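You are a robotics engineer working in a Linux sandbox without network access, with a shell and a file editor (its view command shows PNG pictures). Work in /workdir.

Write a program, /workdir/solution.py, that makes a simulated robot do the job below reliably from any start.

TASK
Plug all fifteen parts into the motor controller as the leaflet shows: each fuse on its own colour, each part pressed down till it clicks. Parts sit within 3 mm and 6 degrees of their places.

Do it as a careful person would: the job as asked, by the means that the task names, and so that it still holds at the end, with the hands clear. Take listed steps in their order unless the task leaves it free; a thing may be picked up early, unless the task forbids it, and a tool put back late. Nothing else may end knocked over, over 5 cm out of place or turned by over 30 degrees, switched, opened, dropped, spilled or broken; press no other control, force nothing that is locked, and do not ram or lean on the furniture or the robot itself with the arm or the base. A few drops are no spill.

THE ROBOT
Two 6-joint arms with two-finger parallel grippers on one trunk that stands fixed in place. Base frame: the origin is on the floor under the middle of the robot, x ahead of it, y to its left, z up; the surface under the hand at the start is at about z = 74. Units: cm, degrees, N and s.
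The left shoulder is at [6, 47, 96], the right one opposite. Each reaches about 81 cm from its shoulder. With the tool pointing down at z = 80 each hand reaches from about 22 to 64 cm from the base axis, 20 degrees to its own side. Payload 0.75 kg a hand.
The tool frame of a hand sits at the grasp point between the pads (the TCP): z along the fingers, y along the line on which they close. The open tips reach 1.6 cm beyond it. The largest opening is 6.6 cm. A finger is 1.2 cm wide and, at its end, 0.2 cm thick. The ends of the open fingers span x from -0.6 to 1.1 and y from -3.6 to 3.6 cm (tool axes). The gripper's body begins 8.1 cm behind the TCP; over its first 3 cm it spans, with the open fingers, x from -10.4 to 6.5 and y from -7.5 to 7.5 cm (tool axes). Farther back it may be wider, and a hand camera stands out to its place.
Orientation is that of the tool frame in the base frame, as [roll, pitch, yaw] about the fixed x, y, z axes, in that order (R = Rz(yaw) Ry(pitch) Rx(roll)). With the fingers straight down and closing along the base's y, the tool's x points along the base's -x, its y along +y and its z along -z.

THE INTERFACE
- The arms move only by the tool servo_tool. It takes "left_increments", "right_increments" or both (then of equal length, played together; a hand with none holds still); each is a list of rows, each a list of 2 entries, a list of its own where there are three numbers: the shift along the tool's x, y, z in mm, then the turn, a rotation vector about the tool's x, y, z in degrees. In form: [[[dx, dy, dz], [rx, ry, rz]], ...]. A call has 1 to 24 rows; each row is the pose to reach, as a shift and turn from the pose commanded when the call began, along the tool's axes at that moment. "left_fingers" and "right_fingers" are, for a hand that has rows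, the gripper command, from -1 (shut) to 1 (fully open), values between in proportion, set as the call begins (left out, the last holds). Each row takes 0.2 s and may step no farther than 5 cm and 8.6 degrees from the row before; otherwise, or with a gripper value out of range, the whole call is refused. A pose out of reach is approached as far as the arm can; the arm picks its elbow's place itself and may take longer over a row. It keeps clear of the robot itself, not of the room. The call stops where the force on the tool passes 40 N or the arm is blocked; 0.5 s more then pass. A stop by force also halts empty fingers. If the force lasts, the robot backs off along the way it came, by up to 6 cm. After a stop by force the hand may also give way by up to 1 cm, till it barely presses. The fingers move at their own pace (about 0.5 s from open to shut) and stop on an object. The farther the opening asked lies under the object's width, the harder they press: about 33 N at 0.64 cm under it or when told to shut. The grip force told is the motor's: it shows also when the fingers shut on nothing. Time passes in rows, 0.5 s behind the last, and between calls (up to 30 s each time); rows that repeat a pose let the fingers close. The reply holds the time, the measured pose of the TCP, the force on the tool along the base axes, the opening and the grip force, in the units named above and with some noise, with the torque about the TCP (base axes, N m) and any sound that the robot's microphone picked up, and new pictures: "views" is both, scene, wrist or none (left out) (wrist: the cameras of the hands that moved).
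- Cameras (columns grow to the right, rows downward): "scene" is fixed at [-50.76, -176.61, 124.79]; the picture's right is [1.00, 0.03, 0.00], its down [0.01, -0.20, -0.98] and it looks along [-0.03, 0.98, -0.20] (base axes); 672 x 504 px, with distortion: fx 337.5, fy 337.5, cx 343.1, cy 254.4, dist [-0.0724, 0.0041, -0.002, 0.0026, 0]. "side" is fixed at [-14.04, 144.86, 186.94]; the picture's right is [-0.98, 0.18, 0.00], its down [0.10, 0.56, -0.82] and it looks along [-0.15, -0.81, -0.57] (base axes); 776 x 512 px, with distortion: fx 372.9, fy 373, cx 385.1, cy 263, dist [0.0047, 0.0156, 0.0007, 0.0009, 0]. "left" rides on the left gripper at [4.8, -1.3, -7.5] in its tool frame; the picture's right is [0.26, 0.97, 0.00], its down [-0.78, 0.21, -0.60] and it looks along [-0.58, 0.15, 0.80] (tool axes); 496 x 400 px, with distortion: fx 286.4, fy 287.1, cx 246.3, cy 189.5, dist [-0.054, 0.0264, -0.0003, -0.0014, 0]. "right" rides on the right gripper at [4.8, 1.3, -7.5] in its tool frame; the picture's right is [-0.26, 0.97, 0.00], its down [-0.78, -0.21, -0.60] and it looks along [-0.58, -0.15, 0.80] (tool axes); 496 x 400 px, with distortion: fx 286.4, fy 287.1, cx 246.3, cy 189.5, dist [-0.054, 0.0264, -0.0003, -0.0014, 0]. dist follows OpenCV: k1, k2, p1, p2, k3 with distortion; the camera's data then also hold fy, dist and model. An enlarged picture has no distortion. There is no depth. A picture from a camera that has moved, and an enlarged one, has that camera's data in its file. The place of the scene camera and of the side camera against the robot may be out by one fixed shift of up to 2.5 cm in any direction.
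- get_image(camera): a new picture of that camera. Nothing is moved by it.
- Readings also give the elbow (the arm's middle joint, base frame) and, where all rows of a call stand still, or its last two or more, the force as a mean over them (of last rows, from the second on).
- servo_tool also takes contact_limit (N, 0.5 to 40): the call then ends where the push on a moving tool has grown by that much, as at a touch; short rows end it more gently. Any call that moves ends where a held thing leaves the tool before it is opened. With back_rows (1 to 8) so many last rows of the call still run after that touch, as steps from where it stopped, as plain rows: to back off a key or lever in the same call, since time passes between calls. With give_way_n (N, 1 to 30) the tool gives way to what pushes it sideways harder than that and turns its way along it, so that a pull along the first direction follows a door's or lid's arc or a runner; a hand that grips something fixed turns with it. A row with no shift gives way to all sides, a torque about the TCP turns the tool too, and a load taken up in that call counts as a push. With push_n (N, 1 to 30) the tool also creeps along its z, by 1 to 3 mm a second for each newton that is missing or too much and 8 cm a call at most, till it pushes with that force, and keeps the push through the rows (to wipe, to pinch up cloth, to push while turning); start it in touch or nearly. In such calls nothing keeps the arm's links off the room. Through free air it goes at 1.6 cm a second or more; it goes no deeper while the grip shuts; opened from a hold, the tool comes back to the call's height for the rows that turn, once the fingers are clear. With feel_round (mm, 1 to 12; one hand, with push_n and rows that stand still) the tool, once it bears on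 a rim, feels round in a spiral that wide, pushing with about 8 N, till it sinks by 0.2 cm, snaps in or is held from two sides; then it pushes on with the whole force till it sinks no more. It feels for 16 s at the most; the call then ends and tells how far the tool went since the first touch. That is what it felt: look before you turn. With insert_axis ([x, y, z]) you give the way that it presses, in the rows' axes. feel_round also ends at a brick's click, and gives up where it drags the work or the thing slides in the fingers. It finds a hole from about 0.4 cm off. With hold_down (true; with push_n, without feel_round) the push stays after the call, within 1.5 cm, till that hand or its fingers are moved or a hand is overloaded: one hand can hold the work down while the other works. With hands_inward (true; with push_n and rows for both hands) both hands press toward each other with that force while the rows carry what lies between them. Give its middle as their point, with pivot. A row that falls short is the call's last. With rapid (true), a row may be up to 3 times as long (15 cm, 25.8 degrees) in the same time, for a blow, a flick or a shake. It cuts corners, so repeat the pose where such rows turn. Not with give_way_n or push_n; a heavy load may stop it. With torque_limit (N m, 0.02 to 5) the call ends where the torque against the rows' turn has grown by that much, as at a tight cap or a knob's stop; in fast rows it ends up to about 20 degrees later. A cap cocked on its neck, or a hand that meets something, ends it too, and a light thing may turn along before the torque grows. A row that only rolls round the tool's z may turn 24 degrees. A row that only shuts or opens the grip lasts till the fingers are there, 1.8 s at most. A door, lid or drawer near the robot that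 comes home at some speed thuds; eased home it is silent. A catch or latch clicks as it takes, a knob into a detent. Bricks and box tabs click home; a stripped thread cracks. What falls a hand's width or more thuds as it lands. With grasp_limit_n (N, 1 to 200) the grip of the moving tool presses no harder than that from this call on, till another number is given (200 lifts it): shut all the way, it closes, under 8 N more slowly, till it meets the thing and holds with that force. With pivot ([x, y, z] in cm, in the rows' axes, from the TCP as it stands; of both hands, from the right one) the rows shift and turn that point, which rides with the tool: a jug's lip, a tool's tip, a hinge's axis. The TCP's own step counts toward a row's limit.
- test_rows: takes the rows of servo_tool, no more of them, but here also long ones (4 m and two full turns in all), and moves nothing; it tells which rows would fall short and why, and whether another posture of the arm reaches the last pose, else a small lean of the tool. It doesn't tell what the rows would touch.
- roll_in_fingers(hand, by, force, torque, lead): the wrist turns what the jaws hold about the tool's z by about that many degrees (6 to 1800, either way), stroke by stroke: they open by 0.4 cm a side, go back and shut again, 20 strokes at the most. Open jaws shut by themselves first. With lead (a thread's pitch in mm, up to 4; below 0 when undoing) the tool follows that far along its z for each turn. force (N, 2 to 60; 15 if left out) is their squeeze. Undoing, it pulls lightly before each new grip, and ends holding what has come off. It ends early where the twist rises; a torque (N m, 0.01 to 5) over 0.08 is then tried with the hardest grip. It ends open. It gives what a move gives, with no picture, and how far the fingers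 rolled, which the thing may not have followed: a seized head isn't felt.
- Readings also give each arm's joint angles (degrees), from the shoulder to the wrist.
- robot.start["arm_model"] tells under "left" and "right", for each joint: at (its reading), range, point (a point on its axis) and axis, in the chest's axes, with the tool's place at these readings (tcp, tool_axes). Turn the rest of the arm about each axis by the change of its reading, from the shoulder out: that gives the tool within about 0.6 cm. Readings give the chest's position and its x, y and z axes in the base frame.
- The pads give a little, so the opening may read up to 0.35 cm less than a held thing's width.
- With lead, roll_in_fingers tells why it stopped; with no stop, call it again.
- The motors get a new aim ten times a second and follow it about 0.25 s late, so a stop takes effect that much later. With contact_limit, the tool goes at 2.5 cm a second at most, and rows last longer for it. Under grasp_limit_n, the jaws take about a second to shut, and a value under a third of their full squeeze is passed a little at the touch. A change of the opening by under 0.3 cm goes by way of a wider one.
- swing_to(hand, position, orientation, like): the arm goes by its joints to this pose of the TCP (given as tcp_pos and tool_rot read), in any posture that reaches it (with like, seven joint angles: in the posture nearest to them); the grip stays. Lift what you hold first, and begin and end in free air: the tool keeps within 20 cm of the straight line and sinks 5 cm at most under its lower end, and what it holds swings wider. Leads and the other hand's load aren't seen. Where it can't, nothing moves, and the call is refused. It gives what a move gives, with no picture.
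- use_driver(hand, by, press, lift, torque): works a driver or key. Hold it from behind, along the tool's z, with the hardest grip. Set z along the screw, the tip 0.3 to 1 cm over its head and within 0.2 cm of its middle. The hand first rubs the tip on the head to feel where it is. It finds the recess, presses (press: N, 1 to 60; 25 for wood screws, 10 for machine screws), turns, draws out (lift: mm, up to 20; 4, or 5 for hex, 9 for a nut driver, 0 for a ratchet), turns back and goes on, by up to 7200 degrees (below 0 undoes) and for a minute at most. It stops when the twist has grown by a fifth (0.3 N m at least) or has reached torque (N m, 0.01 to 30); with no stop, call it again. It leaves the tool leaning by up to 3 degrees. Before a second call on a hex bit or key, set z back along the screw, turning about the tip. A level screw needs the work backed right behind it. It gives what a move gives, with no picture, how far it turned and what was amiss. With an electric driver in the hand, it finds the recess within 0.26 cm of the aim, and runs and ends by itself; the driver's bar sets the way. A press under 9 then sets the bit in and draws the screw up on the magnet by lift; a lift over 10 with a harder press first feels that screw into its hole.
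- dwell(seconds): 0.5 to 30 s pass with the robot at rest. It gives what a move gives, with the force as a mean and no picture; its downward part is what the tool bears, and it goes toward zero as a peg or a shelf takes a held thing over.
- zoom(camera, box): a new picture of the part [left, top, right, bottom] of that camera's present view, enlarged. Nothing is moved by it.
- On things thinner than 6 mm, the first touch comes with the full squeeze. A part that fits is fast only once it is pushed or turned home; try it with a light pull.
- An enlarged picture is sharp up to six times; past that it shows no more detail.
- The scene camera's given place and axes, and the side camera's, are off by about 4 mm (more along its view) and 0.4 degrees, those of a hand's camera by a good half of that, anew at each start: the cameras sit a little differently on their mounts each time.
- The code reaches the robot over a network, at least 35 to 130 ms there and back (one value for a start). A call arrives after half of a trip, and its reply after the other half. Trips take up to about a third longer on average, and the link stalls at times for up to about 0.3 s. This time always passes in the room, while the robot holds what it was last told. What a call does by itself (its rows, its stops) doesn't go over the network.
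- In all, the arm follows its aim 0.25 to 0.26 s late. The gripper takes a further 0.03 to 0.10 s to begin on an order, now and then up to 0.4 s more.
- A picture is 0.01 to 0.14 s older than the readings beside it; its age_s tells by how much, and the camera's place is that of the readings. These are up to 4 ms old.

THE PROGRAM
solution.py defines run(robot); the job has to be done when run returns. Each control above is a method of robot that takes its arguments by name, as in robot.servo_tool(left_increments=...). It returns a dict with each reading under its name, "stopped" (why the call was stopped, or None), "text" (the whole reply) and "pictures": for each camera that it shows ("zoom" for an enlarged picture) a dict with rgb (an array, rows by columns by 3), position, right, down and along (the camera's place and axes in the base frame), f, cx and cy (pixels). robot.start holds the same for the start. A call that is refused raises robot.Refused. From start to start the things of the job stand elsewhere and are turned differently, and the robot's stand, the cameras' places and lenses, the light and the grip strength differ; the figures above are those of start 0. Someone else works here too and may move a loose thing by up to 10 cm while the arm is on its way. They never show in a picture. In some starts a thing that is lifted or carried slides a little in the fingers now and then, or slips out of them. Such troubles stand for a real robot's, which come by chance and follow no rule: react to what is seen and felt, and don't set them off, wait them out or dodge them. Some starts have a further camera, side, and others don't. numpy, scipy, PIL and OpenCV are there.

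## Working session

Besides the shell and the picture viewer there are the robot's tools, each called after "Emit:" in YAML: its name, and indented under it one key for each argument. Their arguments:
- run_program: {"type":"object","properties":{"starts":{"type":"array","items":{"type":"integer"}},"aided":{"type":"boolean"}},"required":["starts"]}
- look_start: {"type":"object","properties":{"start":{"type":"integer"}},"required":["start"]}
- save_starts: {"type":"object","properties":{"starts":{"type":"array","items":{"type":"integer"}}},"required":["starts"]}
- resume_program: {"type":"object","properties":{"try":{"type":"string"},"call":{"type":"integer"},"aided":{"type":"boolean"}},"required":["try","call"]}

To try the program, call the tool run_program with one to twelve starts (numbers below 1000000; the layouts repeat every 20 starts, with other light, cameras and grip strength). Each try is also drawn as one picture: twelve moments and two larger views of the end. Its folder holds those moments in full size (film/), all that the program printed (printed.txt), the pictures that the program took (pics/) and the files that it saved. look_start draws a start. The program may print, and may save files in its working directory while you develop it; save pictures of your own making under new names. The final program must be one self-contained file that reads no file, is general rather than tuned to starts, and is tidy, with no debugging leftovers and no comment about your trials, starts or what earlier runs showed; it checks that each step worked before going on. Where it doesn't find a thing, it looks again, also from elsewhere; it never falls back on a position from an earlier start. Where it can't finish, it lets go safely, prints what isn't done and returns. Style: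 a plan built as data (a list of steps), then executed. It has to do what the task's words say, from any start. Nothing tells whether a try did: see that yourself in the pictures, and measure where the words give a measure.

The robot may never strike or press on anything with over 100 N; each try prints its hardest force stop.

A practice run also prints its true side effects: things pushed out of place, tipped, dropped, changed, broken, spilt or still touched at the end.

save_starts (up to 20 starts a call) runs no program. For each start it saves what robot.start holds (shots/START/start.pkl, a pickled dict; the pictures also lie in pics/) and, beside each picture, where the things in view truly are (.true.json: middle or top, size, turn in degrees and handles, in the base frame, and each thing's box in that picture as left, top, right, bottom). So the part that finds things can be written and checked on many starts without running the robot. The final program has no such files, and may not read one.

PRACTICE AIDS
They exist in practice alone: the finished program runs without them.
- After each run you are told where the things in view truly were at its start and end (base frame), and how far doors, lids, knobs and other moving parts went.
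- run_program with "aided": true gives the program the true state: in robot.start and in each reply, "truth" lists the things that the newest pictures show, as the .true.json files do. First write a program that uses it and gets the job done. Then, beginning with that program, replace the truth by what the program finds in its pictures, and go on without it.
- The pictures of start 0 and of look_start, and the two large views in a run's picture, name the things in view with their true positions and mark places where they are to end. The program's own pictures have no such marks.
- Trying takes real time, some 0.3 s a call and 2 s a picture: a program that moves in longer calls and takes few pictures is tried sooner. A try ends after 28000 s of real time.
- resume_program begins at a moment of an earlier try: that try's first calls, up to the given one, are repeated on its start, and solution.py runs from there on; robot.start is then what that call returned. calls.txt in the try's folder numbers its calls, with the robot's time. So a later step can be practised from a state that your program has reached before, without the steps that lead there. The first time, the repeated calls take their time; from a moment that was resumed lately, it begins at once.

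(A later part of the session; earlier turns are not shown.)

```bash
cd /workdir && cat src/e_world.py src/f_grasps.py
```

```text
# ---------------------------------------------------------------------------
# What is known of the bench
# ---------------------------------------------------------------------------

BOARD_ABOVE_FLOOR = 76.4
ON_SURFACE = spread((0.4, 0.4, 0.02), (0.3, 0.3, 6))
IN_FOAM = spread((0.4, 0.4, 0.02), (0.3, 0.3, 0.4))


@dataclass(eq=False)
class Part:
    """A part that has been seen. It has no pose while it is held, and a socket once it has clicked."""
    kind: Kind
    pose: np.ndarray
    socket: Socket = None

    def middle(self):
        return apply(self.pose, self.kind.middle)


@dataclass
class Sighting:
    """A part's pose as fitted to pictures: how well its edges match, and how ill its colours."""
    pose: np.ndarray
    edges: float = 0.0
    misfit: float = UNLIKE

    @property
    def merit(self):
        return self.edges - self.misfit / UNLIKE


def rectangles(view, mask, z, size):
    """Poses of the level patches in a mask that may be rectangles of a size, the likeliest first."""
    mask = cv2.morphologyEx(mask.astype(np.uint8), cv2.MORPH_OPEN, np.ones((3, 3)))
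    mask = cv2.morphologyEx(mask, cv2.MORPH_CLOSE, np.ones((5, 5)))
    found = []
    for outline in cv2.findContours(mask, cv2.RETR_EXTERNAL, cv2.CHAIN_APPROX_SIMPLE)[0]:
        middle, sides, angle = cv2.minAreaRect(view.on_level(outline[:, 0], z)[:, :2].astype(np.float32))
        for sides, yaw in ((sides, angle), (sides[::-1], angle + 90)):
            misfit = np.abs(np.divide(sides, size) - 1).max()
            if misfit < 0.3:
                found.append((misfit, shift(*middle) @ turn("z", (yaw + 90) % 180 - 90)))
    return [frame for _, frame in sorted(found, key=lambda entry: entry[0])]


def hues(view):
    """The shares of red, green and blue at each pixel."""
    rgb = view.smooth + 8
    return np.moveaxis(rgb / rgb.sum(-1, keepdims=True), -1, 0)


def find_mount(hand, view):
    """Correct the camera's place on the hand by the outline of the fingers."""
    scene = hand.fingers() + [(BACKDROP, view.camera)]
    fit = align([(view, scene)], [0, 1], view.camera, spread(0.15, 0.1), (24, 14, 5), 4)
    if fit.score > 0.4:
        view.camera = inverse(fit.motion) @ view.camera
        hand.mount = inverse(hand.tool()) @ view.camera


def find_board(hand, view):
    """Set up a hand's calibration from the board in a view that was taken in the robot's frame."""
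    red, green, blue = hues(view)
    trials = []
    for frame in rectangles(view, green > np.maximum(red, blue) + 0.06, BOARD_ABOVE_FLOOR, BOARD_SIZE)[:2]:
        for yaw in (0, 180):
            board = frame @ shift(z=BOARD_ABOVE_FLOOR) @ turn("z", yaw)
            scene = [(BOARD, board), (MAT, board)] + hand.fingers()
            fit = align([(view, scene)], [0, 1], board, spread(2, 4), (24, 12, 6, 3), 3)
            trials.append((fit.score, fit.motion @ board))
    score, board = max(trials, key=lambda trial: trial[0], default=(0, None))
    if score < 0.63:
        return False
    seen = inverse(board) @ hand.tool()
    hand.calibration = Calibration(hand.chain, shift(*board[:2, 3], BOARD_ABOVE_FLOOR) @ turn("z", heading(board)))
    hand.calibration.update(hand.angles(), seen, spread(0.7, 0.9))
    return True


def resting_attitudes(kind):
    """The ways in which a part can lie on a level surface: its poses with its middle above the origin."""
    planes = np.unique(ConvexHull(kind.shape.points - kind.middle).equations.round(4), axis=0)
    attitudes = []
    for normal, distance in zip(planes[:, :3], -planes[:, 3]):
        attitude = pose(Rotation.align_vectors([-UP], [normal])[0].as_matrix())
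        under = np.delete(planes, np.argmax(planes[:, :3] @ normal), 0) @ np.r_[normal * distance, 1]
        known = any(abs(other[2, :3] @ apply(turn("z", twin), normal) + 1) < 0.01
                    for other in attitudes for twin in kind.twins)
        if under.max() < -0.01 and not known:
            attitudes.append(shift(z=distance) @ attitude @ shift(*-kind.middle))
    return attitudes


class Bench:
    """The board, the pads and the parts, in the board's frame."""

    def __init__(self, hands):
        self.hands, self.pads, self.parts = hands, [], []

    def items(self, without=None):
        """What stands on the bench."""
        return ([(BOARD, np.eye(4)), (MAT, np.eye(4))] + [(PAD, frame) for frame in self.pads]
                + [(part.kind.shape, part.pose) for part in self.parts if part is not without and part.pose is not None])

    def fingers(self):
        return [item for hand in self.hands for item in hand.fingers()]

    def surface(self, points):
        """The height of the board, a pad or the mat under points."""
        height = np.full(np.shape(points)[:-1], MAT_Z)
        for frame, size, z in [(np.eye(4), BOARD_SIZE, 0)] + [(frame, PAD_SIZE, PAD_Z) for frame in self.pads]:
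            height[np.all(np.abs(apply(inverse(frame), points)[..., :2]) < np.divide(size, 2), -1)] = z
        return height

    def gaps(self, points, without=None):
        """How far points are from the sockets, from the parts and from what lies under them."""
        gaps = points[:, 2] - self.surface(points)
        for shape, frame in [(socket.shape, np.eye(4)) for socket in SOCKETS.values()] + [
                (part.kind.shape, part.pose) for part in self.parts if part is not without and part.pose is not None]:
            local = apply(inverse(frame), points)
            gaps = np.minimum(gaps, np.maximum(shape.low - local, local - shape.high).max(1) - 0.1)
        return gaps

    def register(self, hand, view, reach=50):
        """Find from a view where the hand is, and teach its calibration. Tells whether the view fits."""
        angles = hand.angles()
        freedom = hand.calibration.predict(angles)
        tool = hand.tool()
        view.camera = tool @ hand.mount
        items = self.items()
        scene = items + self.fingers() + [(each.part.kind.shape, each.held()) for each in self.hands if each.part]
        fit = align([(view, scene)], range(len(items)), tool, freedom, (reach, 12, 4))
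        fits = fit.score > 0.5
        if fits:
            hand.calibration.update(angles, inverse(fit.motion) @ tool, np.linalg.inv(fit.information))
            view.camera = hand.tool() @ hand.mount
        view.foreground = self.fingers()
        return fits

    def find_pad(self, view):
        """Add the foam pad that a view shows. Tells whether there is one."""
        red, green, blue = hues(view)
        pink = (red > green + 0.07) & (blue > green - 0.04) & (view.smooth[..., 0] > 90)
        for frame in rectangles(view, pink, PAD_Z, PAD_SIZE):
            scene = [(PAD, frame)] + self.items() + view.foreground
            fit = align([(view, scene)], [0], frame, spread((1, 1, 0.01), (0.01, 0.01, 3)), (20, 8, 4))
            if fit.score > 0.55 and all(length(frame[:3, 3] - other[:3, 3]) > 10 for other in self.pads):
                self.pads.append(fit.motion @ frame)
                return True
        return False

    def sight(self, kind, guess, views, freedom, without=None, axes=None, reaches=(10, 4)):
        """Fit a part's pose to views, from a guess."""
        middle = apply(guess, kind.middle)
        crops = [view.around(middle, kind.radius + 1) for view in views]
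        others = self.items(without)
        scenes = [(crop, [(kind.shape, guess)] + others + crop.foreground) for crop in crops if crop]
        if not scenes:
            return Sighting(guess)
        fit = align(scenes, [0], pose(axes, middle), freedom, reaches, 3)
        found = fit.motion @ guess
        drawings = [Drawing(crop, [(kind.shape, found)] + items[1:]) for crop, items in scenes]
        misfits = np.concatenate([drawing.misfit()[drawing.mask(0)] for drawing in drawings])
        return Sighting(found, fit.score, misfits.mean()) if len(misfits) > 40 else Sighting(guess)

    def blobs(self, kind, view, count):
        """The pixels round which a view has the most of a part's colours that nothing known accounts for."""
        drawing = Drawing(view, self.items() + view.foreground)
        palette = tones(np.minimum(np.unique(kind.shape.colours, axis=0) * drawing.gain, 255))
        seen = tones(view.smooth)
        evidence = np.nan_to_num(drawing.misfit()) - np.min([unlikeness(seen, tone) for tone in palette], 0)
        evidence = cv2.morphologyEx(np.maximum(evidence - 2, 0).astype(np.float32), cv2.MORPH_OPEN, np.ones((3, 3)))
        size = 0.4 * kind.radius * view.f / length(view.on_level(view.centre, 0) - view.camera[:3, 3])
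        evidence = cv2.GaussianBlur(evidence, (0, 0), size) - 2 * cv2.GaussianBlur(evidence, (0, 0), 3 * size)
        rows, columns = np.nonzero((evidence == cv2.dilate(evidence, np.ones((9, 9)))) & (evidence > 0.1))
        order = np.argsort(-evidence[rows, columns])
        pixels = np.c_[columns, rows][order]
        return pixels[np.all(np.abs(view.on_level(pixels, 0)[:, :2]) < [18, 36], 1)][:count]

    def find_on_pad(self, kind, views):
        """Add a part that stands in the foam the way round that it goes in. Tells whether there is one."""
        best = Sighting(None)
        for view in views:
            for pixel in self.blobs(kind, view, 3):
                foot = PAD_Z - kind.in_foam
                x, y, _ = view.on_level(pixel, foot + kind.middle[2])
                if self.surface([x, y, 0]) == PAD_Z:
                    best = max(best, self.sight(kind, shift(x, y, foot), views, IN_FOAM), key=lambda each: each.merit)
            if best.merit > 0.4:
                self.parts.append(Part(kind, best.pose))
                return True
        return False


# ---------------------------------------------------------------------------
# Grasps
# ---------------------------------------------------------------------------

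TIP_Z, TIP_X = 1.6, (-0.11, 0.89)
FINGER_ROOM = 1.6
STEEPEST = 57


def hand_points(opening):
    """Points on the hand's outside, in the tool frame, and the gap that each has to keep."""
    fingers = [(x, side * (opening / 2 + y), TIP_Z - 6 * s) for s in np.linspace(0, 1, 13) for side in (1, -1)
               for x in np.linspace(TIP_X[0] - 2.1 * s, TIP_X[1] + 1.5 * s, 4) for y in (0.55 * s, 0.15 + 2.5 * s)]
    camera = [(x, y, z) for x, z in ((2.9, -4.8), (5.8, -6.8)) for y in np.linspace(-3, 3, 7)]
    body = [(x, y, -8.1) for x in np.linspace(-10.4, 6.5, 12) for y in np.linspace(-7.5, 7.5, 13)]
    points = np.array(fingers + camera + body)
    return points, np.minimum(0.1 * (TIP_Z - points[:, 2]), 0.6) - 0.05


class Grasp:
    """A way for a hand to hold a part: across a direction, with the tool leaning by an angle from the part's top."""

    def __init__(self, hand, kind, yaw, tilt):
        self.hand, self.kind, self.yaw, self.tilt = hand, kind, yaw, tilt
        self.flat = yaw % 90 == 0
        self.tool = shift(*kind.middle) @ pointing(yaw, tilt) @ shift(-np.mean(TIP_X), 0, -1)

    @property
    def width(self):
        return np.ptp(self.kind.shape.points @ self.tool[:3, 1])

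    def cost(self, place):
        """How awkward this grasp is with the part at a place; infinite if it is impossible."""
        tool = place @ self.tool
        lean = np.arccos(np.clip(-tool[2, 2], -1, 1)) / DEG
        if lean > STEEPEST or abs(tool[2, 1]) > 0.6:
            return np.inf
        unusual = 2 * self.kind.body[0] * abs(np.sin(self.yaw * DEG))
        return (((lean - 25) / 18) ** 2 + 20 * tool[2, 1] ** 2 + 2 * (tool[2, 0] > 0) + unusual
                + max(self.hand.strain(tool), self.hand.strain(shift(z=3) @ tool)))

    def fit(self, bench, places, seat=None):
        """Slide the fingers to where they hold most of the part. Tells whether the hand is then clear everywhere."""
        size_x, size_y, low, high = self.kind.body
        half = self.flat * (size_y if self.yaw % 180 else size_x) / 2
        along, up = (grid.ravel() for grid in np.meshgrid(np.linspace(-1, 1, 21), np.linspace(low, high, 7)))
        attitude = pointing(self.yaw, self.tilt)
        contacts = apply(inverse(attitude) @ turn("z", self.yaw), np.c_[along * half, 0 * along, up])
        steps = np.arange(-1.5, 1.51, 0.05)
        slides = np.stack(np.meshgrid(steps, [0], steps), -1).reshape(-1, 3) + (inverse(attitude) @ self.tool)[:3, 3]
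        x, _, z = np.moveaxis(contacts - slides[:, None], -1, 0)
        within = np.minimum(0.55 - np.abs(x - np.mean(TIP_X)), np.minimum(z, TIP_Z - z))
        overlap = np.clip(0.5 + within / 0.3, 0, 1) @ (1 - 0.3 * along ** 2) / len(along)
        floors = [(place, bench.surface(apply(place, self.kind.middle))) for place in places]
        if seat is not None:
            floors.append((np.eye(4), self.kind.floor if self.yaw % 180 != 90 else max(self.kind.floor, low)))
        for frame, floor in floors:
            for corner in TIP_X:
                overlap[apply(frame @ attitude, slides + [corner, 0, TIP_Z])[:, 2] < floor - 0.02] = 0
        self.tool = attitude @ shift(*slides[np.argmax(overlap)])
        return overlap.max() > 0.15

    def clear(self, bench, part, place):
        points, needs = hand_points(self.width + FINGER_ROOM)
        return np.all(bench.gaps(apply(place @ self.tool, points), part) > needs)


def grasps_at(hands, kind, place):
    """The grasps that are possible with the part at a place, each with its cost."""
    grasps = [Grasp(hand, kind, hold + flip, tilt) for hand in hands for hold in kind.holds for flip in (0, 180)
              for tilt in range(-175, 181, 5)
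              if (place @ pointing(hold + flip, tilt))[2, 2] < -np.cos(STEEPEST * DEG)]
    costs = [grasp.cost(place) for grasp in grasps]
    return [(cost, grasp) for cost, grasp in zip(costs, grasps) if cost < np.inf]


def best_grasp(bench, part, start, options, goal, plugging):
    """Of the grasps at a start, the best that also works at a goal, and its cost."""
    ranked = sorted(((cost + grasp.cost(goal), grasp) for cost, grasp in options), key=lambda entry: entry[0])
    for cost, grasp in ranked:
        if cost == np.inf:
            break
        grasp = copy(grasp)
        fits = grasp.fit(bench, [start], goal) if plugging else grasp.fit(bench, [start, goal])
        if fits and grasp.clear(bench, part, start) and grasp.clear(bench, part, goal):
            return cost, grasp
    return np.inf, None


def next_move(bench, part, socket):
    """The grasp with which to take a part, and where to: its seat, or a free spot from which it can get there."""
    kind = part.kind
    options = grasps_at(bench.hands, kind, part.pose)
    _, grasp = best_grasp(bench, part, part.pose, options, socket.seat, True)
    if grasp:
        return grasp, socket.seat
    spot = shift(-BOARD_SIZE[0] / 2 - 2.8, 0, MAT_Z)
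    routes = []
    for yaw in range(0, 360, 30):
        place = spot @ turn("z", yaw)
        there, grasp = best_grasp(bench, part, part.pose, options, place, False)
        if grasp:
            onward, _ = best_grasp(bench, part, place, grasps_at(bench.hands, kind, place), socket.seat, True)
            routes.append((there + onward, grasp, place))
    cost, grasp, place = min(routes, key=lambda route: route[0], default=(np.inf, None, None))
    if cost == np.inf:
        raise Trouble(f"there is no way to take the {kind.name}")
    return grasp, place
```

```bash
cd /workdir && cat src/g_work.py dev/harness.py dev/e5.py dev/mk.sh
```

```text
# ---------------------------------------------------------------------------
# Skills
# ---------------------------------------------------------------------------

TRAVEL_Z = 5.0
IN_FINGERS = spread((0.3, 0.1, 0.3), (4, 10, 4))


class SlotSearch:
    """Where the slot may be, against where it was seen, after touches that did not go in."""

    STEP, PLAY = 0.02, 0.04

    def __init__(self):
        self.offsets = np.stack(np.meshgrid(*[np.arange(-15, 16) * self.STEP] * 2), -1)
        self.chance = sum(weight * np.exp(-0.5 * (length(self.offsets) / cm) ** 2) for weight, cm in ((1, 0.04), (0.05, 0.1)))
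        self.aim, self.misses = np.zeros(2), []

    def next_offset(self):
        trim = np.sum(self.misses, 0) / (len(self.misses) + 1)
        self.aim = self.offsets.reshape(-1, 2)[np.argmax(cv2.GaussianBlur(self.chance, (0, 0), 2.5))] - trim
        return self.aim

    def blocked_at(self, offset):
        self.misses.append(offset - self.aim)
        self.chance *= 1 - 0.8 * (np.abs(self.offsets - offset).max(-1) < self.PLAY)


class Worker:
    """Both hands at the bench."""

    def __init__(self, robot):
        self.link = Link(robot)
        self.hands = [Hand(self.link, side) for side in ("left", "right")]
        self.bench = Bench(self.hands)

    def other(self, hand):
        return self.hands[hand is self.hands[0]]

    # Moving about

    def lifted(self, hand, tool):
        """A pose raised until the hand and what it holds pass over everything."""
        points = hand_points(FULL_OPENING)[0]
        if hand.part:
            points = np.vstack([points, apply(hand.in_hand, hand.part.kind.shape.points)])
        return shift(z=max(0, TRAVEL_Z - apply(tool, points)[:, 2].min())) @ tool

    def travel(self, hand, goal, opening=None):
        """Go up, across and down to a pose."""
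        start = hand.tool()
        legs = [(self.lifted(hand, start), 10), (self.lifted(hand, goal), 18), (goal, 7)]
        legs = [leg for leg, (before, _) in zip(legs, [(start, 0)] + legs) if length(difference(leg[0], before)) > 0.01]
        hand.move(*(leg[0] for leg in legs), speed=[leg[1] for leg in legs], opening=opening)

    def stand_aside(self, hand):
        goal = shift(-12, hand.sign * 26, 9) @ pointing(-hand.sign * 45, 20)
        if length(difference(goal, hand.tool())) > 2:
            self.travel(hand, goal)

    # Looking

    def look(self, hand, at=None, zoom=1.0):
        view = hand.picture(at, zoom)
        if not self.bench.register(hand, view):
            hand.calibration.loosen(0.5)
            self.bench.register(hand, view, 130)
        return view

    def find_kit(self):
        for hand in self.hands:
            hand.move(shift(38, hand.sign * 30, 100) @ DOWN, opening=FULL_OPENING)
            hand.synchronise()
        for hand in self.hands:
            for x, y, z in ((43, 4, 100), (40, 0, 103), (46, 10, 100), (40, -6, 104), (36, 14, 106)):
                hand.move(shift(x, hand.sign * y, z) @ pointing(-hand.sign * 15, 12))
                view = hand.picture()
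                find_mount(hand, view)
                if find_board(hand, view):
                    break
            else:
                raise Trouble("the main board is not to be seen")
            self.bench.register(hand, view, 12)
            for y, distance, azimuth, elevation in ((6, 27, 0, 50), (3, 21, 50, 32), (8, 19, 0, 30)):
                hand.move(hand.viewpoint([0, hand.sign * y, 0], distance, -hand.sign * azimuth, elevation))
                self.bench.register(hand, hand.picture(), 24)
            self.find_parts(hand)
            self.stand_aside(hand)

    def find_parts(self, hand):
        """Look over the pad on this hand's side."""
        views, found = [], False
        for distance, elevation in ((31, 55), (22, 38)):
            hand.move(hand.viewpoint([0, hand.sign * 22, 0], distance, 0, elevation))
            views.append(self.look(hand))
            found = found or self.bench.find_pad(views[-1])
        for kind in dict.fromkeys(socket.kind for socket in SOCKETS.values()):
            wanted = sum(socket.kind is kind for socket in SOCKETS.values())
            while sum(part.kind is kind for part in self.bench.parts) < wanted and self.bench.find_on_pad(kind, views):
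                pass

    def inspect(self, hand):
        """Find how the part sits in the hand, with both cameras. Gives how far its foot was from where it was thought."""
        kind, watcher = hand.part.kind, self.other(hand)
        before = hand.held()
        at = apply(before, [0, 0, 0.3])
        views = [hand.picture(at, 1.6), watcher.picture(at, 4.5)]
        for each, view in zip((hand, watcher), views):
            if not self.bench.register(each, view):
                each.calibration.loosen(0.5)
                self.bench.register(each, view, 130)
        tool, best = hand.tool(), Sighting(hand.held())
        pivot = pose(tool[:3, :3], apply(hand.held(), kind.middle))
        for lean, reaches in ((0, (12, 6, 3)), (0, (40, 12, 4)), (10, (40, 12, 4)), (-10, (40, 12, 4)),
                              (22, (60, 12, 4)), (-22, (60, 12, 4))):
            guess = pivot @ turn("y", lean) @ inverse(pivot) @ hand.held()
            sighting = self.bench.sight(kind, guess, views, IN_FINGERS, axes=tool[:3, :3], reaches=reaches)
            best = max(best, sighting, key=lambda each: each.merit)
            if best.merit > 0.6:
                break
        hand.in_hand = inverse(tool) @ best.pose
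        return length(difference(best.pose, before)[:3])

    # Handling

    def pick(self, grasp, part):
        hand, kind = grasp.hand, part.kind
        self.stand_aside(self.other(hand))
        self.travel(hand, shift(z=2.5) @ part.pose @ grasp.tool, grasp.width + FINGER_ROOM)
        for zoom, height in ((1.0, 0.8), (1.4, 0)):
            view = self.look(hand, part.middle(), zoom)
            in_foam = part.pose[2, 3] < self.bench.surface(part.middle()) - 0.4
            sighting = self.bench.sight(kind, part.pose, [view], IN_FOAM if in_foam else ON_SURFACE, part, reaches=(30, 10, 4))
            if sighting.merit < 0.2:
                raise Trouble(f"the {kind.name} is not where it was")
            part.pose = sighting.pose
            goal = part.pose @ grasp.tool
            tips = apply(goal, [[x, 0, TIP_Z] for x in TIP_X])
            lands = tips[:, 2].min() < self.bench.surface(part.middle()) + 0.1
            hand.move(shift(z=height - 0.15 * lands) @ goal, speed=4)
        for _ in range(3):
            if length(difference(goal, hand.tool())[:3]) < 0.2:
                break
            hand.move(goal, speed=3)
        hand.press(1.5, 3, opening=0)
        if abs(hand.reading("opening") - grasp.width) > 0.35:
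            raise Trouble(f"the fingers did not take the {kind.name}")
        in_hand = inverse(hand.tool()) @ part.pose
        across = apply(in_hand, kind.shape.points)[:, 1]
        hand.part, hand.in_hand, part.pose = part, shift(y=-(across.min() + across.max()) / 2) @ in_hand, None
        hand.move(shift(z=1.3) @ hand.tool(), speed=2)
        for each in self.hands:
            each.calibration.loosen(0.05)

    def bring(self, hand, place):
        """Hold the part just above a place, where the other hand's camera sees it too."""
        watcher = self.other(hand)
        self.travel(hand, shift(z=0.9) @ place @ inverse(hand.in_hand))
        self.travel(watcher, watcher.viewpoint(apply(place, UP / 2), 25, -watcher.sign * 68, 28), FULL_OPENING)
        self.inspect(hand)
        for _ in range(3):
            hand.carry(shift(z=0.4) @ place, speed=3)
            if self.inspect(hand) < 0.15:
                break

    def release(self, hand):
        part = hand.part
        hand.press(1.0)
        part.pose = hand.held()
        hand.part = hand.in_hand = None
        hand.press(0, opening=hand.reading("opening") + FINGER_ROOM)
        hand.move(shift(z=2.5) @ hand.tool(), speed=5)
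        for each in self.hands:
            each.calibration.loosen(0.05)
        views = [self.look(hand, part.middle(), 1.6), self.look(self.other(hand), part.middle(), 4.5)]
        sighting = self.bench.sight(part.kind, part.pose, views, spread(0.3, 4), part, reaches=(30, 10, 4))
        part.pose = sighting.pose
        return sighting

    def set_down(self, hand, place):
        self.bring(hand, place)
        hand.carry(shift(z=-0.25) @ place, speed=1.5)
        self.release(hand)

    def insert(self, hand, socket):
        part = hand.part
        mouth = shift(z=part.kind.depth) @ socket.seat
        self.bring(hand, mouth)
        search = SlotSearch()
        for touch in range(1, 25):
            aim = shift(*search.next_offset()) @ mouth
            clicks = self.link.clicks
            hand.carry(shift(z=0.3) @ aim, speed=3)
            if touch % 6 == 0:
                self.inspect(hand)
            hand.carry(shift(z=-0.45) @ aim, speed=1.5)
            miss = difference(hand.held(), mouth)
            if miss[2] > -0.17:
                search.blocked_at(miss[:2])
            elif self.press_home(hand, socket, clicks):
                part.socket = socket
                self.release(hand)
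                part.pose = socket.seat
                return
        raise Trouble(f"the {part.kind.name} does not go into {socket.name}")

    def press_home(self, hand, socket, clicks):
        """Slide the part down its slot and press harder and harder. Tells whether it clicked."""
        def proud():
            return hand.held()[2, 3] - socket.seat[2, 3]

        hand.move(shift(z=-proud() - 0.2) @ hand.tool(), speed=1.5)
        for force in (10, 14, 18, 22, 26, 30):
            if self.link.clicks > clicks or (force > 14 and proud() > 0.45):
                break
            hand.press(force)
        if self.link.clicks == clicks:
            hand.press(0)
            hand.move(shift(z=hand.part.kind.depth + 0.5 - proud()) @ hand.tool(), speed=2)
            self.inspect(hand)
        return self.link.clicks > clicks

    def plug_in(self, name):
        socket = SOCKETS[name]
        part = max((part for part in self.bench.parts if part.kind is socket.kind and not part.socket),
                   key=lambda part: part.pose[1, 3])
        while not part.socket:
            grasp, place = next_move(self.bench, part, socket)
            self.pick(grasp, part)
            if place is socket.seat:
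                self.insert(grasp.hand, socket)
            else:
                self.set_down(grasp.hand, place)


# ---- development harness ----
import pickle, time, traceback, builtins
np.set_printoptions(precision=2, suppress=True, linewidth=220)
LOG=[]; NOTES=[]; OUT=['out.txt']; HOOK={}
def print(*a,**k):
    if OUT[0]:
        with open(OUT[0],'a') as f: builtins.print(*a,file=f,**k)
class Spy:
    def __init__(s, robot): s._r=robot; s.start=robot.start; s.Refused=robot.Refused; LOG.append(('start',{},robot.start))
    def __getattr__(s, name):
        def call(**k):
            r=getattr(s._r,name)(**k); keep=dict(r)
            if name=='zoom': keep['pictures']={'zoom':{a:b for a,b in r['pictures']['zoom'].items() if a!='rgb'}}
            LOG.append((name,k,keep))
            extra=[l for l in r['text'].split('\n') if l and not l.startswith(('t:','left_','right_','chest','truth')) and 'joints allow' not in l and 'f, cx' not in l and '.png' not in l]
            if (extra and name!='zoom') or r['stopped'] or 'heard' in r: print('   #',len(LOG)-1,name,'t',r.get('t'),'|',' / '.join(extra)[:400])
            return r
        return call
def note(**k): NOTES.append(dict(k,call=len(LOG)-1))
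def tw(t): return np.r_[t[:3],np.asarray(t[3:])/DEG]
def wrap(owner,name,after=None,before=None):
    inner=getattr(owner,name) if owner else globals()[name]
    def outer(*a,**k):
        b=before(*a,**k) if before else None
        r=inner(*a,**k)
        if after: after(r,b,*a,**k)
        if name in HOOK: HOOK[name](r,b,*a,**k)
        return r
    setattr(owner,name,outer) if owner else globals().__setitem__(name,outer)
LAST={}
def N(): return len(LOG)-1
def state(h): return f"F {h.reading('wrist_force')} op {h.reading('opening')} {h.reading('grip_force')}"
wrap(None,'align',lambda r,b,*a,**k:LAST.update(fit=r))
wrap(Hand,'move',lambda r,b,h,*g,**k:print(N(),'  move',h.side[0],h.tool()[:3,3],'miss',tw(difference(h.tool(),g[-1])),state(h),*(['held',tw(to_twist(h.held()))] if h.part else [])))
wrap(Hand,'press',lambda r,b,h,f,*a,**k:print(N(),'  press',h.side[0],f,k,'went',tw(difference(h.tool(),b)),state(h),*(['held',tw(to_twist(h.held()))] if h.part else [])),lambda h,*a,**k:h.tool())
wrap(Bench,'register',lambda r,b,s,h,v,*a,**k:print(N(),'  reg',h.side[0],'%.2f'%LAST['fit'].score,LAST['fit'].points,tw(difference(h.tool(),b)),'' if r else 'REG-FAILED'),lambda s,h,*a,**k:h.tool())
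wrap(Bench,'sight',lambda r,b,s,kind,guess,*a,**k:print(N(),'  sight',kind.name,'%.2f %.1f'%(r.edges,r.misfit),LAST['fit'].points,'at',tw(to_twist(r.pose)),'by',tw(difference(r.pose,guess))))
wrap(Bench,'find_pad',lambda r,b,s,v:print(N(),'pad',r,'%.2f'%LAST['fit'].score,[tw(to_twist(p)) for p in s.pads]))
wrap(None,'find_board',lambda r,b,h,v:print(N(),'board',r))
wrap(None,'next_move',lambda r,b,bench,part,s:print(N(),'==',s.name,'t',bench.hands[0].link.readings['t'],r[0].hand.side,r[0].yaw,r[0].tilt,part.pose[:3,3],'->',r[1][:3,3],round(heading(r[1]))))
wrap(SlotSearch,'blocked_at',lambda r,b,s,o:print(N(),' blocked',o,'aim',s.aim))
wrap(Worker,'press_home',lambda r,b,*a:print(N(),' home',r),lambda w,h,s,c:print(N(),' entered',tw(difference(h.held(),s.seat))))
def which(robot):
    K={(27.7, 8.06, 108.31): 0, (34.35, 69.55, 102.63): 1, (42.4, 75.99, 99.48): 2, (34.09, 8.96, 102.63): 3, (39.23, 13.95, 96.23): 4, (32.46, 13.97, 103.16): 5, (33.84, 9.76, 104.55): 6, (34.44, 69.61, 105.35): 7, (34.51, 69.59, 105.3): 8}
    return K[min(K,key=lambda k:length(np.subtract(k,robot.start['left_tcp_pos'])))]
experiment=globals().get('run')
def run(robot):
    t0=time.time()
    try: experiment(Spy(robot))
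    except Exception: print(traceback.format_exc()); builtins.print(traceback.format_exc()[-300:])
    builtins.print('calls',len(LOG),'real',round(time.time()-t0),'cpu',round(time.process_time()),'clicks',sum('snap' in str(r.get('heard')) for _,_,r in LOG))
    pickle.dump((LOG,NOTES),open('log.pkl','wb'))
def experiment(robot):
    n=which(robot); w=Worker(robot); w.find_kit()
    print([(p.kind.name,p.pose[:2,3]) for p in w.bench.parts])
    for name in {1:['20 A','TORQUE','10 A'],2:['DRIVER 1','DRIVER 3','DISPLAY'],3:['MOTOR 3','MOTOR 1'],4:['RELAY 1','PROCESSOR']}[n]: w.plug_in(name)
#!/bin/bash
cd /workdir; cat src/[a-z]_*.py dev/harness.py "$@" > solution.py; python3 -m py_compile solution.py && rm -rf __pycache__
```

```bash
cd /workdir && dev/mk.sh dev/e5.py && wc solution.py && cat dev/lib.py dev/fake.py
```

```text
 1426  7891 68777 solution.py
import glob,sys,pickle,time,os
for _f in sorted(glob.glob('/workdir/src/*.py')): exec(compile(open(_f).read(),_f,'exec'))
sys.path.insert(0,'/workdir/dev')
from mont import mont
from plot import plot
from scipy.optimize import least_squares
from PIL import Image
np.set_printoptions(precision=2,suppress=True,linewidth=200)
def tw(t): return np.r_[t[:3],np.asarray(t[3:])/DEG]
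NOM=[(PROCESSOR,49,-24.25),(DISPLAY,63,24.5),(DRIVER,56,26.9),(DRIVER,56,21.6),(DRIVER,56,16.3),(PLUG,63,-17.3),(PLUG,63,-22.6),(PLUG,63,-27.9),(RELAY,49,25),(RELAY,49,17.5),(FUSES['red'],56,-22.6),(FUSES['blue'],56,-27.9),(FUSES['yellow'],56,-17.3),(KNOB,63,17),(KNOB,49,-17.3)]
def rundir(run): return glob.glob(f'/workdir/runs/{run}')[0] if '_start' in run else glob.glob('/workdir/runs/%s_start%s'%tuple(run.split('/')))[0]
class LazyPic(dict):
    def __missing__(s,k): return np.array(Image.open(s['file']).convert('RGB'))
def loadlog(run):
    d=rundir(run); L,N=pickle.load(open(d+'/log.pkl','rb'))
    files=sorted(glob.glob(d+'/pics/*_zoom.png'),key=lambda f:int(os.path.basename(f).split('_')[0])); Z=[r for n,k,r in L if n=='zoom']
    for r,f in zip(Z,files[len(files)-len(Z):] if len(files)>len(Z) else files): r['pictures']['zoom']=LazyPic(r['pictures']['zoom'],file=f)
    return L,N
class Replay:
    class Refused(Exception): pass
    def __init__(s,L): s.L=L; s.start=L[0][2]; s.link=Link(s)
    def seek(s,i):
        s.i=i; s.link.readings=dict([r for n,k,r in s.L[:i+1] if 'left_tcp_pos' in r][-1])
    def zoom(s,**k): return s.L[s.i][2]
    def zooms(s,side=None): return [i for i,(n,k,r) in enumerate(s.L) if n=='zoom' and side in (None,k['camera'])]
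def overlay(view,items,movers=None,scale=1,rot=True,spacing=3,text=None,gamma=0.8):
    d=Drawing(view,items); im=cv2.resize((255*(np.clip(view.smooth,0,255)/255)**gamma).astype(np.uint8),None,fx=scale,fy=scale,interpolation=cv2.INTER_CUBIC)
    for i in (range(len(items)) if movers is None else movers):
        for u in view.project(d.edge_points(i,spacing)[0]):
            u=np.round((u+.5)*scale-.5).astype(int); im[u[1],u[0]]=(0,255,255) if i else (255,255,0)
    im=np.ascontiguousarray(im[::-1,::-1]) if rot else im
    if text: cv2.putText(im,text,(4,16),0,.55,(0,0,0),3); cv2.putText(im,text,(4,16),0,.55,(255,255,0),1)
    return im
def nominal(run='012/5'):
    R=Replay(loadlog(run)[0]); hands=[Hand(R.link,s) for s in ('left','right')]; b=Bench(hands)
    for h in hands: h.calibration=Calibration(h.chain,shift(55,-.5,76.36))
    b.pads=[shift(1.03,y) for y in (22,-22)]; b.parts=[Part(k,shift(x-55,y+.5,PAD_Z-k.in_foam)) for k,x,y in NOM]
    return b
# a crude stand-in for the robot, to catch programming errors before a real try
exec(open('/workdir/dev/lib.py').read())
class Fake:
    class Refused(Exception): pass
    def __init__(s):
        s.b=nominal(); s.start=s.b.hands[0].link.robot.start; s.r=s.b.hands[0].link.readings; s.C={h.side:h.read_pose() for h in s.b.hands}; s.q={h.side:h.angles() for h in s.b.hands}
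    def hand(s,side): return s.b.hands[side=='right']
    def go(s,h,T):
        qc=h.chain.backward(T); z=h.chain.slopes(qc)[2]; b=DEAD_BAND+np.abs(z)*DEAD_BAND_PER_LEVER; q=s.q[h.side]=np.clip(s.q[h.side],qc-z*SAG_PER_LEVER-b,qc-z*SAG_PER_LEVER+b); F=h.chain.forward(q)
        s.r.update({h.side+'_tcp_pos':F[:3,3].tolist(),h.side+'_tool_rot':Rotation.from_matrix(F[:3,:3]).as_euler('xyz',degrees=True).tolist(),h.side+'_joint angles':np.insert(q/DEG,2,0).tolist()})
    def swing_to(s,hand,position,orientation):
        s.C[hand]=pose(Rotation.from_euler('xyz',orientation,degrees=True).as_matrix(),position); s.go(s.hand(hand),s.C[hand]); return dict(s.r,text='',stopped=None)
    def servo_tool(s,**k):
        side='left' if 'left_increments' in k else 'right'; h=s.hand(side); C=s.C[side]; out={}
        for a,b in k[side+'_increments']: s.C[side]=C@from_twist(np.r_[np.array(a)/10,np.array(b)*DEG]); s.go(h,s.C[side])
        s.r['t']+=.6+.2*len(k[side+'_increments'])
        if side+'_fingers' in k:
            o=(k[side+'_fingers']+1)*3.3
            if o<.1:
                p=min((p for p in s.b.parts if p.pose is not None),key=lambda p:length(p.middle()-h.tool()[:3,3])); h.part=p; h.in_hand=inverse(h.tool())@p.pose; p.pose=None; y=apply(h.in_hand,p.kind.shape.points)[:,1]; o=np.ptp(y); h.in_hand=shift(y=-(y.min()+y.max())/2)@h.in_hand
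            elif h.part: h.part.pose=h.held(); h.part.pose[2,3]+=.2; h.part=None
            s.r[side+'_opening']=o
        if h.part and abs(h.held()[1,3])<12 and -.6<h.held()[2,3]-h.part.kind.seat_z<0: out['heard']='snap'
        return dict(s.r,text='',stopped=None,**out)
    def zoom(s,camera,box):
        h=s.hand(camera); z=496/(box[2]-box[0]); pic=dict(rgb=np.zeros((400,496,3)),f=h.lens['f']*z,cx=(h.lens['cx']-box[0])*z,cy=(h.lens['cy']-box[1])*z)
        items=s.b.items()+[(fingertips(e.reading('opening')),e.tool()) for e in s.b.hands]+[(e.part.kind.shape,e.held()) for e in s.b.hands if e.part]
        d=Drawing(View(pic,h.tool()@h.mount),items); pic['rgb']=np.nan_to_num(np.vstack([a.colours for a,_ in items]+[[150]*3])[d.face],nan=100).astype(np.uint8)
        return dict(stopped=None,text='',pictures=dict(zoom=pic))
F=Fake(); exec(open('/workdir/dev/harness.py').read()); OUT[0]='/tmp/fake.txt'; open(OUT[0],'w')
if len(sys.argv)>1: exec(open(sys.argv[1]).read()); which=lambda r:int(sys.argv[2])
experiment(Spy(F))
```

Emit:
run_program:
  starts: [1,2,3,4]

```text
start 1: the program ran to its end; ended at 43 s after 30 calls; force stops 0; side effects: none; picture: runs/013_start1/film.png
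truly, at the start (base frame, cm): processor module middle [49.0, -24.3, 76.1], turned -90.0 degrees; display module middle [63.0, 24.5, 76.2], turned -90.0 degrees; terminal plug middle [63.0, -17.3, 76.5], turned -90.0 degrees; terminal plug middle [63.0, -22.6, 76.5], turned -90.0 degrees; terminal plug middle [63.0, -27.9, 76.5], turned -90.0 degrees; plug-in relay middle [49.0, 25.0, 77.3], turned -90.0 degrees; plug-in relay middle [49.0, 17.5, 77.3], turned -90.0 degrees; encoder knob middle [63.0, 17.0, 76.8], turned -90.0 degrees; encoder knob middle [49.0, -17.3, 76.8], turned -90.0 degrees; cup carrier middle [52.5, 59.5, 76.9], turned -90.0 degrees; red patch lead middle [44.8, -58.8, 74.3]; cup practice board middle [56.0, 61.0, 75.5], turned -90.0 degrees; red patch plug middle [54.9, -63.3, 74.6], turned -90.0 degrees; small black lid middle [47.5, 44.7, 75.8], turned -90.0 degrees; carrier handle middle [66.5, 59.5, 81.1], turned -90.0 degrees; red patch plug middle [54.9, -54.3, 74.6], turned -90.0 degrees
truly, at the end (base frame, cm): processor module middle [49.0, -24.3, 76.1], turned -90.0 degrees; display module middle [63.0, 24.5, 76.2], turned -90.0 degrees; terminal plug middle [63.0, -17.3, 76.5], turned -90.0 degrees; terminal plug middle [63.0, -22.6, 76.5], turned -90.0 degrees; terminal plug middle [63.0, -27.9, 76.5], turned -90.0 degrees; plug-in relay middle [49.0, 25.0, 77.3], turned -90.0 degrees; plug-in relay middle [49.0, 17.5, 77.3], turned -90.0 degrees; red fuse middle [56.0, -22.6, 76.2], turned -90.0 degrees; blue fuse middle [56.0, -27.9, 76.2], turned -90.0 degrees; yellow fuse middle [56.0, -17.3, 76.2], turned -90.0 degrees; encoder knob middle [63.0, 17.0, 76.8], turned -90.0 degrees; encoder knob middle [49.0, -17.3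, 76.8], turned -90.0 degrees; small black lid middle [46.8, 35.4, 75.8], turned -90.0 degrees; black patch plug middle [54.9, -39.8, 74.6], turned -90.0 degrees; small black lid middle [58.5, 35.6, 75.8], turned -90.0 degrees; black patch lead middle [44.8, -44.3, 74.3]
                                              ~~~~~~~~~^^^^^^
  File "solution.py", line 1360, in plug_in
    part = max((part for part in self.bench.parts if part.kind is socket.kind and not part.socket),
               key=lambda part: part.pose[1, 3])
ValueError: max() iterable argument is empty

calls 31 real 64 cpu 5 clicks 0

start 2: the program ran to its end; ended at 63 s after 48 calls; force stops 1, the hardest at 40 N; side effects: ctl driver1 is still touched; picture: runs/013_start2/film.png
truly, at the start (base frame, cm): processor module middle [49.0, -24.3, 76.1], turned -90.0 degrees; display module middle [63.0, 24.5, 76.2], turned -90.0 degrees; terminal plug middle [63.0, -17.3, 76.5], turned -90.0 degrees; terminal plug middle [63.0, -22.6, 76.5], turned -90.0 degrees; terminal plug middle [63.0, -27.9, 76.5], turned -90.0 degrees; plug-in relay middle [49.0, 25.0, 77.3], turned -90.0 degrees; plug-in relay middle [49.0, 17.5, 77.3], turned -90.0 degrees; red fuse middle [56.0, -22.6, 76.2], turned -90.0 degrees; blue fuse middle [56.0, -27.9, 76.2], turned -90.0 degrees; yellow fuse middle [56.0, -17.3, 76.2], turned -90.0 degrees; encoder knob middle [63.0, 17.0, 76.8], turned -90.0 degrees; encoder knob middle [49.0, -17.3, 76.8], turned -90.0 degrees; cup carrier middle [52.5, 59.5, 76.9], turned -90.0 degrees; cup practice board middle [56.0, 61.0, 75.5], turned -90.0 degrees; carrier handle middle [66.5, 59.5, 81.1], turned -90.0 degrees; small black lid middle [47.5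, 44.7, 75.8], turned -90.0 degrees
truly, at the end (base frame, cm): processor module middle [49.0, -24.3, 76.1], turned -90.0 degrees; display module middle [63.0, 24.5, 76.2], turned -90.0 degrees; driver module middle [55.4, 8.3, 81.5], turned -89.0 degrees; driver module middle [56.0, 16.3, 76.4], turned -90.0 degrees; terminal plug middle [63.0, -22.6, 76.5], turned -90.0 degrees; terminal plug middle [63.0, -27.9, 76.5], turned -90.0 degrees; plug-in relay middle [49.0, 25.0, 77.3], turned -90.0 degrees; plug-in relay middle [49.0, 17.5, 77.3], turned -90.0 degrees; encoder knob middle [63.0, 17.0, 76.8], turned -90.0 degrees; controller main board middle [55.0, -0.5, 76.7], turned -90.0 degrees; controller kit board middle [56.0, -0.5, 75.0], turned -90.0 degrees; controller leaflet middle [83.5, 10.1, 87.3], turned -90.0 degrees; small black lid middle [58.5, 35.6, 75.8], turned -90.0 degrees; small black lid middle [46.8, 35.4, 75.8], turned -90.0 degrees; black patch plug middle [54.9, -39.8, 74.6], turned -90.0 degrees; small black lid middle [59.0, 45.0, 75.8], turned -90.0 degrees
ile "solution.py", line 802, in _send
    raise Trouble(reply["stopped"] or f"the {self.side} hand cannot reach there")
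<run_path>.Trouble: stopped in row 2 (left hand): the force on the tool passed its limit at 40 N (the readings are from after the stop); the commanded pose is now the measured one

calls 49 real 108 cpu 8 clicks 0

start 3: the program ran to its end; ended at 52 s after 38 calls; force stops 1, the hardest at 40 N; side effects: ctl terminal0 is still touched; picture: runs/013_start3/film.png
truly, at the start (base frame, cm): processor module middle [49.0, -24.3, 76.1], turned -90.0 degrees; display module middle [63.0, 24.5, 76.2], turned -90.0 degrees; driver module middle [56.0, 26.9, 76.4], turned -90.0 degrees; driver module middle [56.0, 21.6, 76.4], turned -90.0 degrees; driver module middle [56.0, 16.3, 76.4], turned -90.0 degrees; terminal plug middle [63.0, -17.3, 76.5], turned -90.0 degrees; terminal plug middle [63.0, -22.6, 76.5], turned -90.0 degrees; terminal plug middle [63.0, -27.9, 76.5], turned -90.0 degrees; plug-in relay middle [49.0, 25.0, 77.3], turned -90.0 degrees; plug-in relay middle [49.0, 17.5, 77.3], turned -90.0 degrees; red fuse middle [56.0, -22.6, 76.2], turned -90.0 degrees; blue fuse middle [56.0, -27.9, 76.2], turned -90.0 degrees; yellow fuse middle [56.0, -17.3, 76.2], turned -90.0 degrees; encoder knob middle [63.0, 17.0, 76.8], turned -90.0 degrees; encoder knob middle [49.0, -17.3, 76.8], turned -90.0 degrees; controller main board middle [55.0, -0.5, 76.7], turned -90.0 degrees
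truly, at the end (base frame, cm): processor module middle [48.2, -24.4, 76.1], turned -91.0 degrees; display module middle [62.9, 24.1, 76.2], turned -91.0 degrees; driver module middle [56.0, 26.6, 76.4], turned -91.0 degrees; driver module middle [55.9, 21.3, 76.4], turned -91.0 degrees; driver module middle [55.8, 16.0, 76.4], turned -91.0 degrees; terminal plug middle [62.3, -17.7, 76.8], turned -91.0 degrees; terminal plug middle [62.2, -23.0, 76.5], turned -91.0 degrees; terminal plug middle [62.1, -28.3, 76.5], turned -91.0 degrees; plug-in relay middle [48.9, 24.9, 77.3], turned -91.0 degrees; plug-in relay middle [48.8, 17.4, 77.3], turned -91.0 degrees; encoder knob middle [62.8, 16.6, 76.8], turned -91.0 degrees; encoder knob middle [48.3, -17.4, 76.8], turned -91.0 degrees; small black lid middle [46.8, 35.4, 75.8], turned -90.0 degrees; controller kit board middle [55.5, -0.8, 75.0], turned -91.0 degrees; controller main board middle [54.5, -0.7, 76.7], turned -91.0 degrees; small black lid middle [58.5, 35.6, 75.8], turned -90.0 degrees
le "solution.py", line 802, in _send
    raise Trouble(reply["stopped"] or f"the {self.side} hand cannot reach there")
<run_path>.Trouble: stopped in row 5 (right hand): the force on the tool passed its limit at 40 N (the readings are from after the stop); the commanded pose is now the measured one

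calls 39 real 90 cpu 7 clicks 0

start 4: the program ran to its end; ended at 152 s after 130 calls; force stops 0; side effects: ctl relay0 is still touched; picture: runs/013_start4/film.png
truly, at the start (base frame, cm): processor module middle [49.0, -24.3, 76.1], turned -90.0 degrees; display module middle [63.0, 24.5, 76.2], turned -90.0 degrees; driver module middle [56.0, 26.9, 76.4], turned -90.0 degrees; driver module middle [56.0, 21.6, 76.4], turned -90.0 degrees; driver module middle [56.0, 16.3, 76.4], turned -90.0 degrees; terminal plug middle [63.0, -17.3, 76.5], turned -90.0 degrees; terminal plug middle [63.0, -22.6, 76.5], turned -90.0 degrees; terminal plug middle [63.0, -27.9, 76.5], turned -90.0 degrees; plug-in relay middle [49.0, 25.0, 77.3], turned -90.0 degrees; plug-in relay middle [49.0, 17.5, 77.3], turned -90.0 degrees; red fuse middle [56.0, -22.6, 76.2], turned -90.0 degrees; blue fuse middle [56.0, -27.9, 76.2], turned -90.0 degrees; yellow fuse middle [56.0, -17.3, 76.2], turned -90.0 degrees; encoder knob middle [63.0, 17.0, 76.8], turned -90.0 degrees; encoder knob middle [49.0, -17.3, 76.8], turned -90.0 degrees; controller main board middle [55.0, -0.5, 76.7], turned -90.0 degrees
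truly, at the end (base frame, cm): processor module middle [49.0, -24.3, 76.1], turned -90.0 degrees; display module middle [63.0, 24.5, 76.2], turned -90.0 degrees; driver module middle [56.0, 26.9, 76.4], turned -90.0 degrees; driver module middle [56.0, 21.6, 76.4], turned -90.0 degrees; driver module middle [56.0, 16.3, 76.4], turned -90.0 degrees; terminal plug middle [63.0, -17.3, 76.5], turned -90.0 degrees; terminal plug middle [63.0, -22.6, 76.5], turned -90.0 degrees; terminal plug middle [63.0, -27.9, 76.5], turned -90.0 degrees; plug-in relay middle [60.6, -4.9, 79.3], turned -89.0 degrees; plug-in relay middle [49.0, 17.5, 77.3], turned -90.0 degrees; encoder knob middle [63.0, 17.0, 76.8], turned -90.0 degrees; encoder knob middle [49.0, -17.3, 76.8], turned -90.0 degrees; controller main board middle [55.1, -0.4, 76.7], turned -90.0 degrees; controller kit board middle [56.0, -0.5, 75.0], turned -90.0 degrees; controller leaflet middle [83.3, 0.5, 87.3], turned -90.0 degrees; small black lid middle [58.5, 35.6, 75.8], turned -90.0 degrees
~~~~~^^^^^^
  File "solution.py", line 1366, in plug_in
    self.insert(grasp.hand, socket)
    ~~~~~~~~~~~^^^^^^^^^^^^^^^^^^^^
  File "solution.py", line 1340, in insert
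    raise Trouble(f"the {part.kind.name} does not go into {socket.name}")
<run_path>.Trouble: the relay does not go into RELAY 1

calls 131 real 396 cpu 14 clicks 0
```

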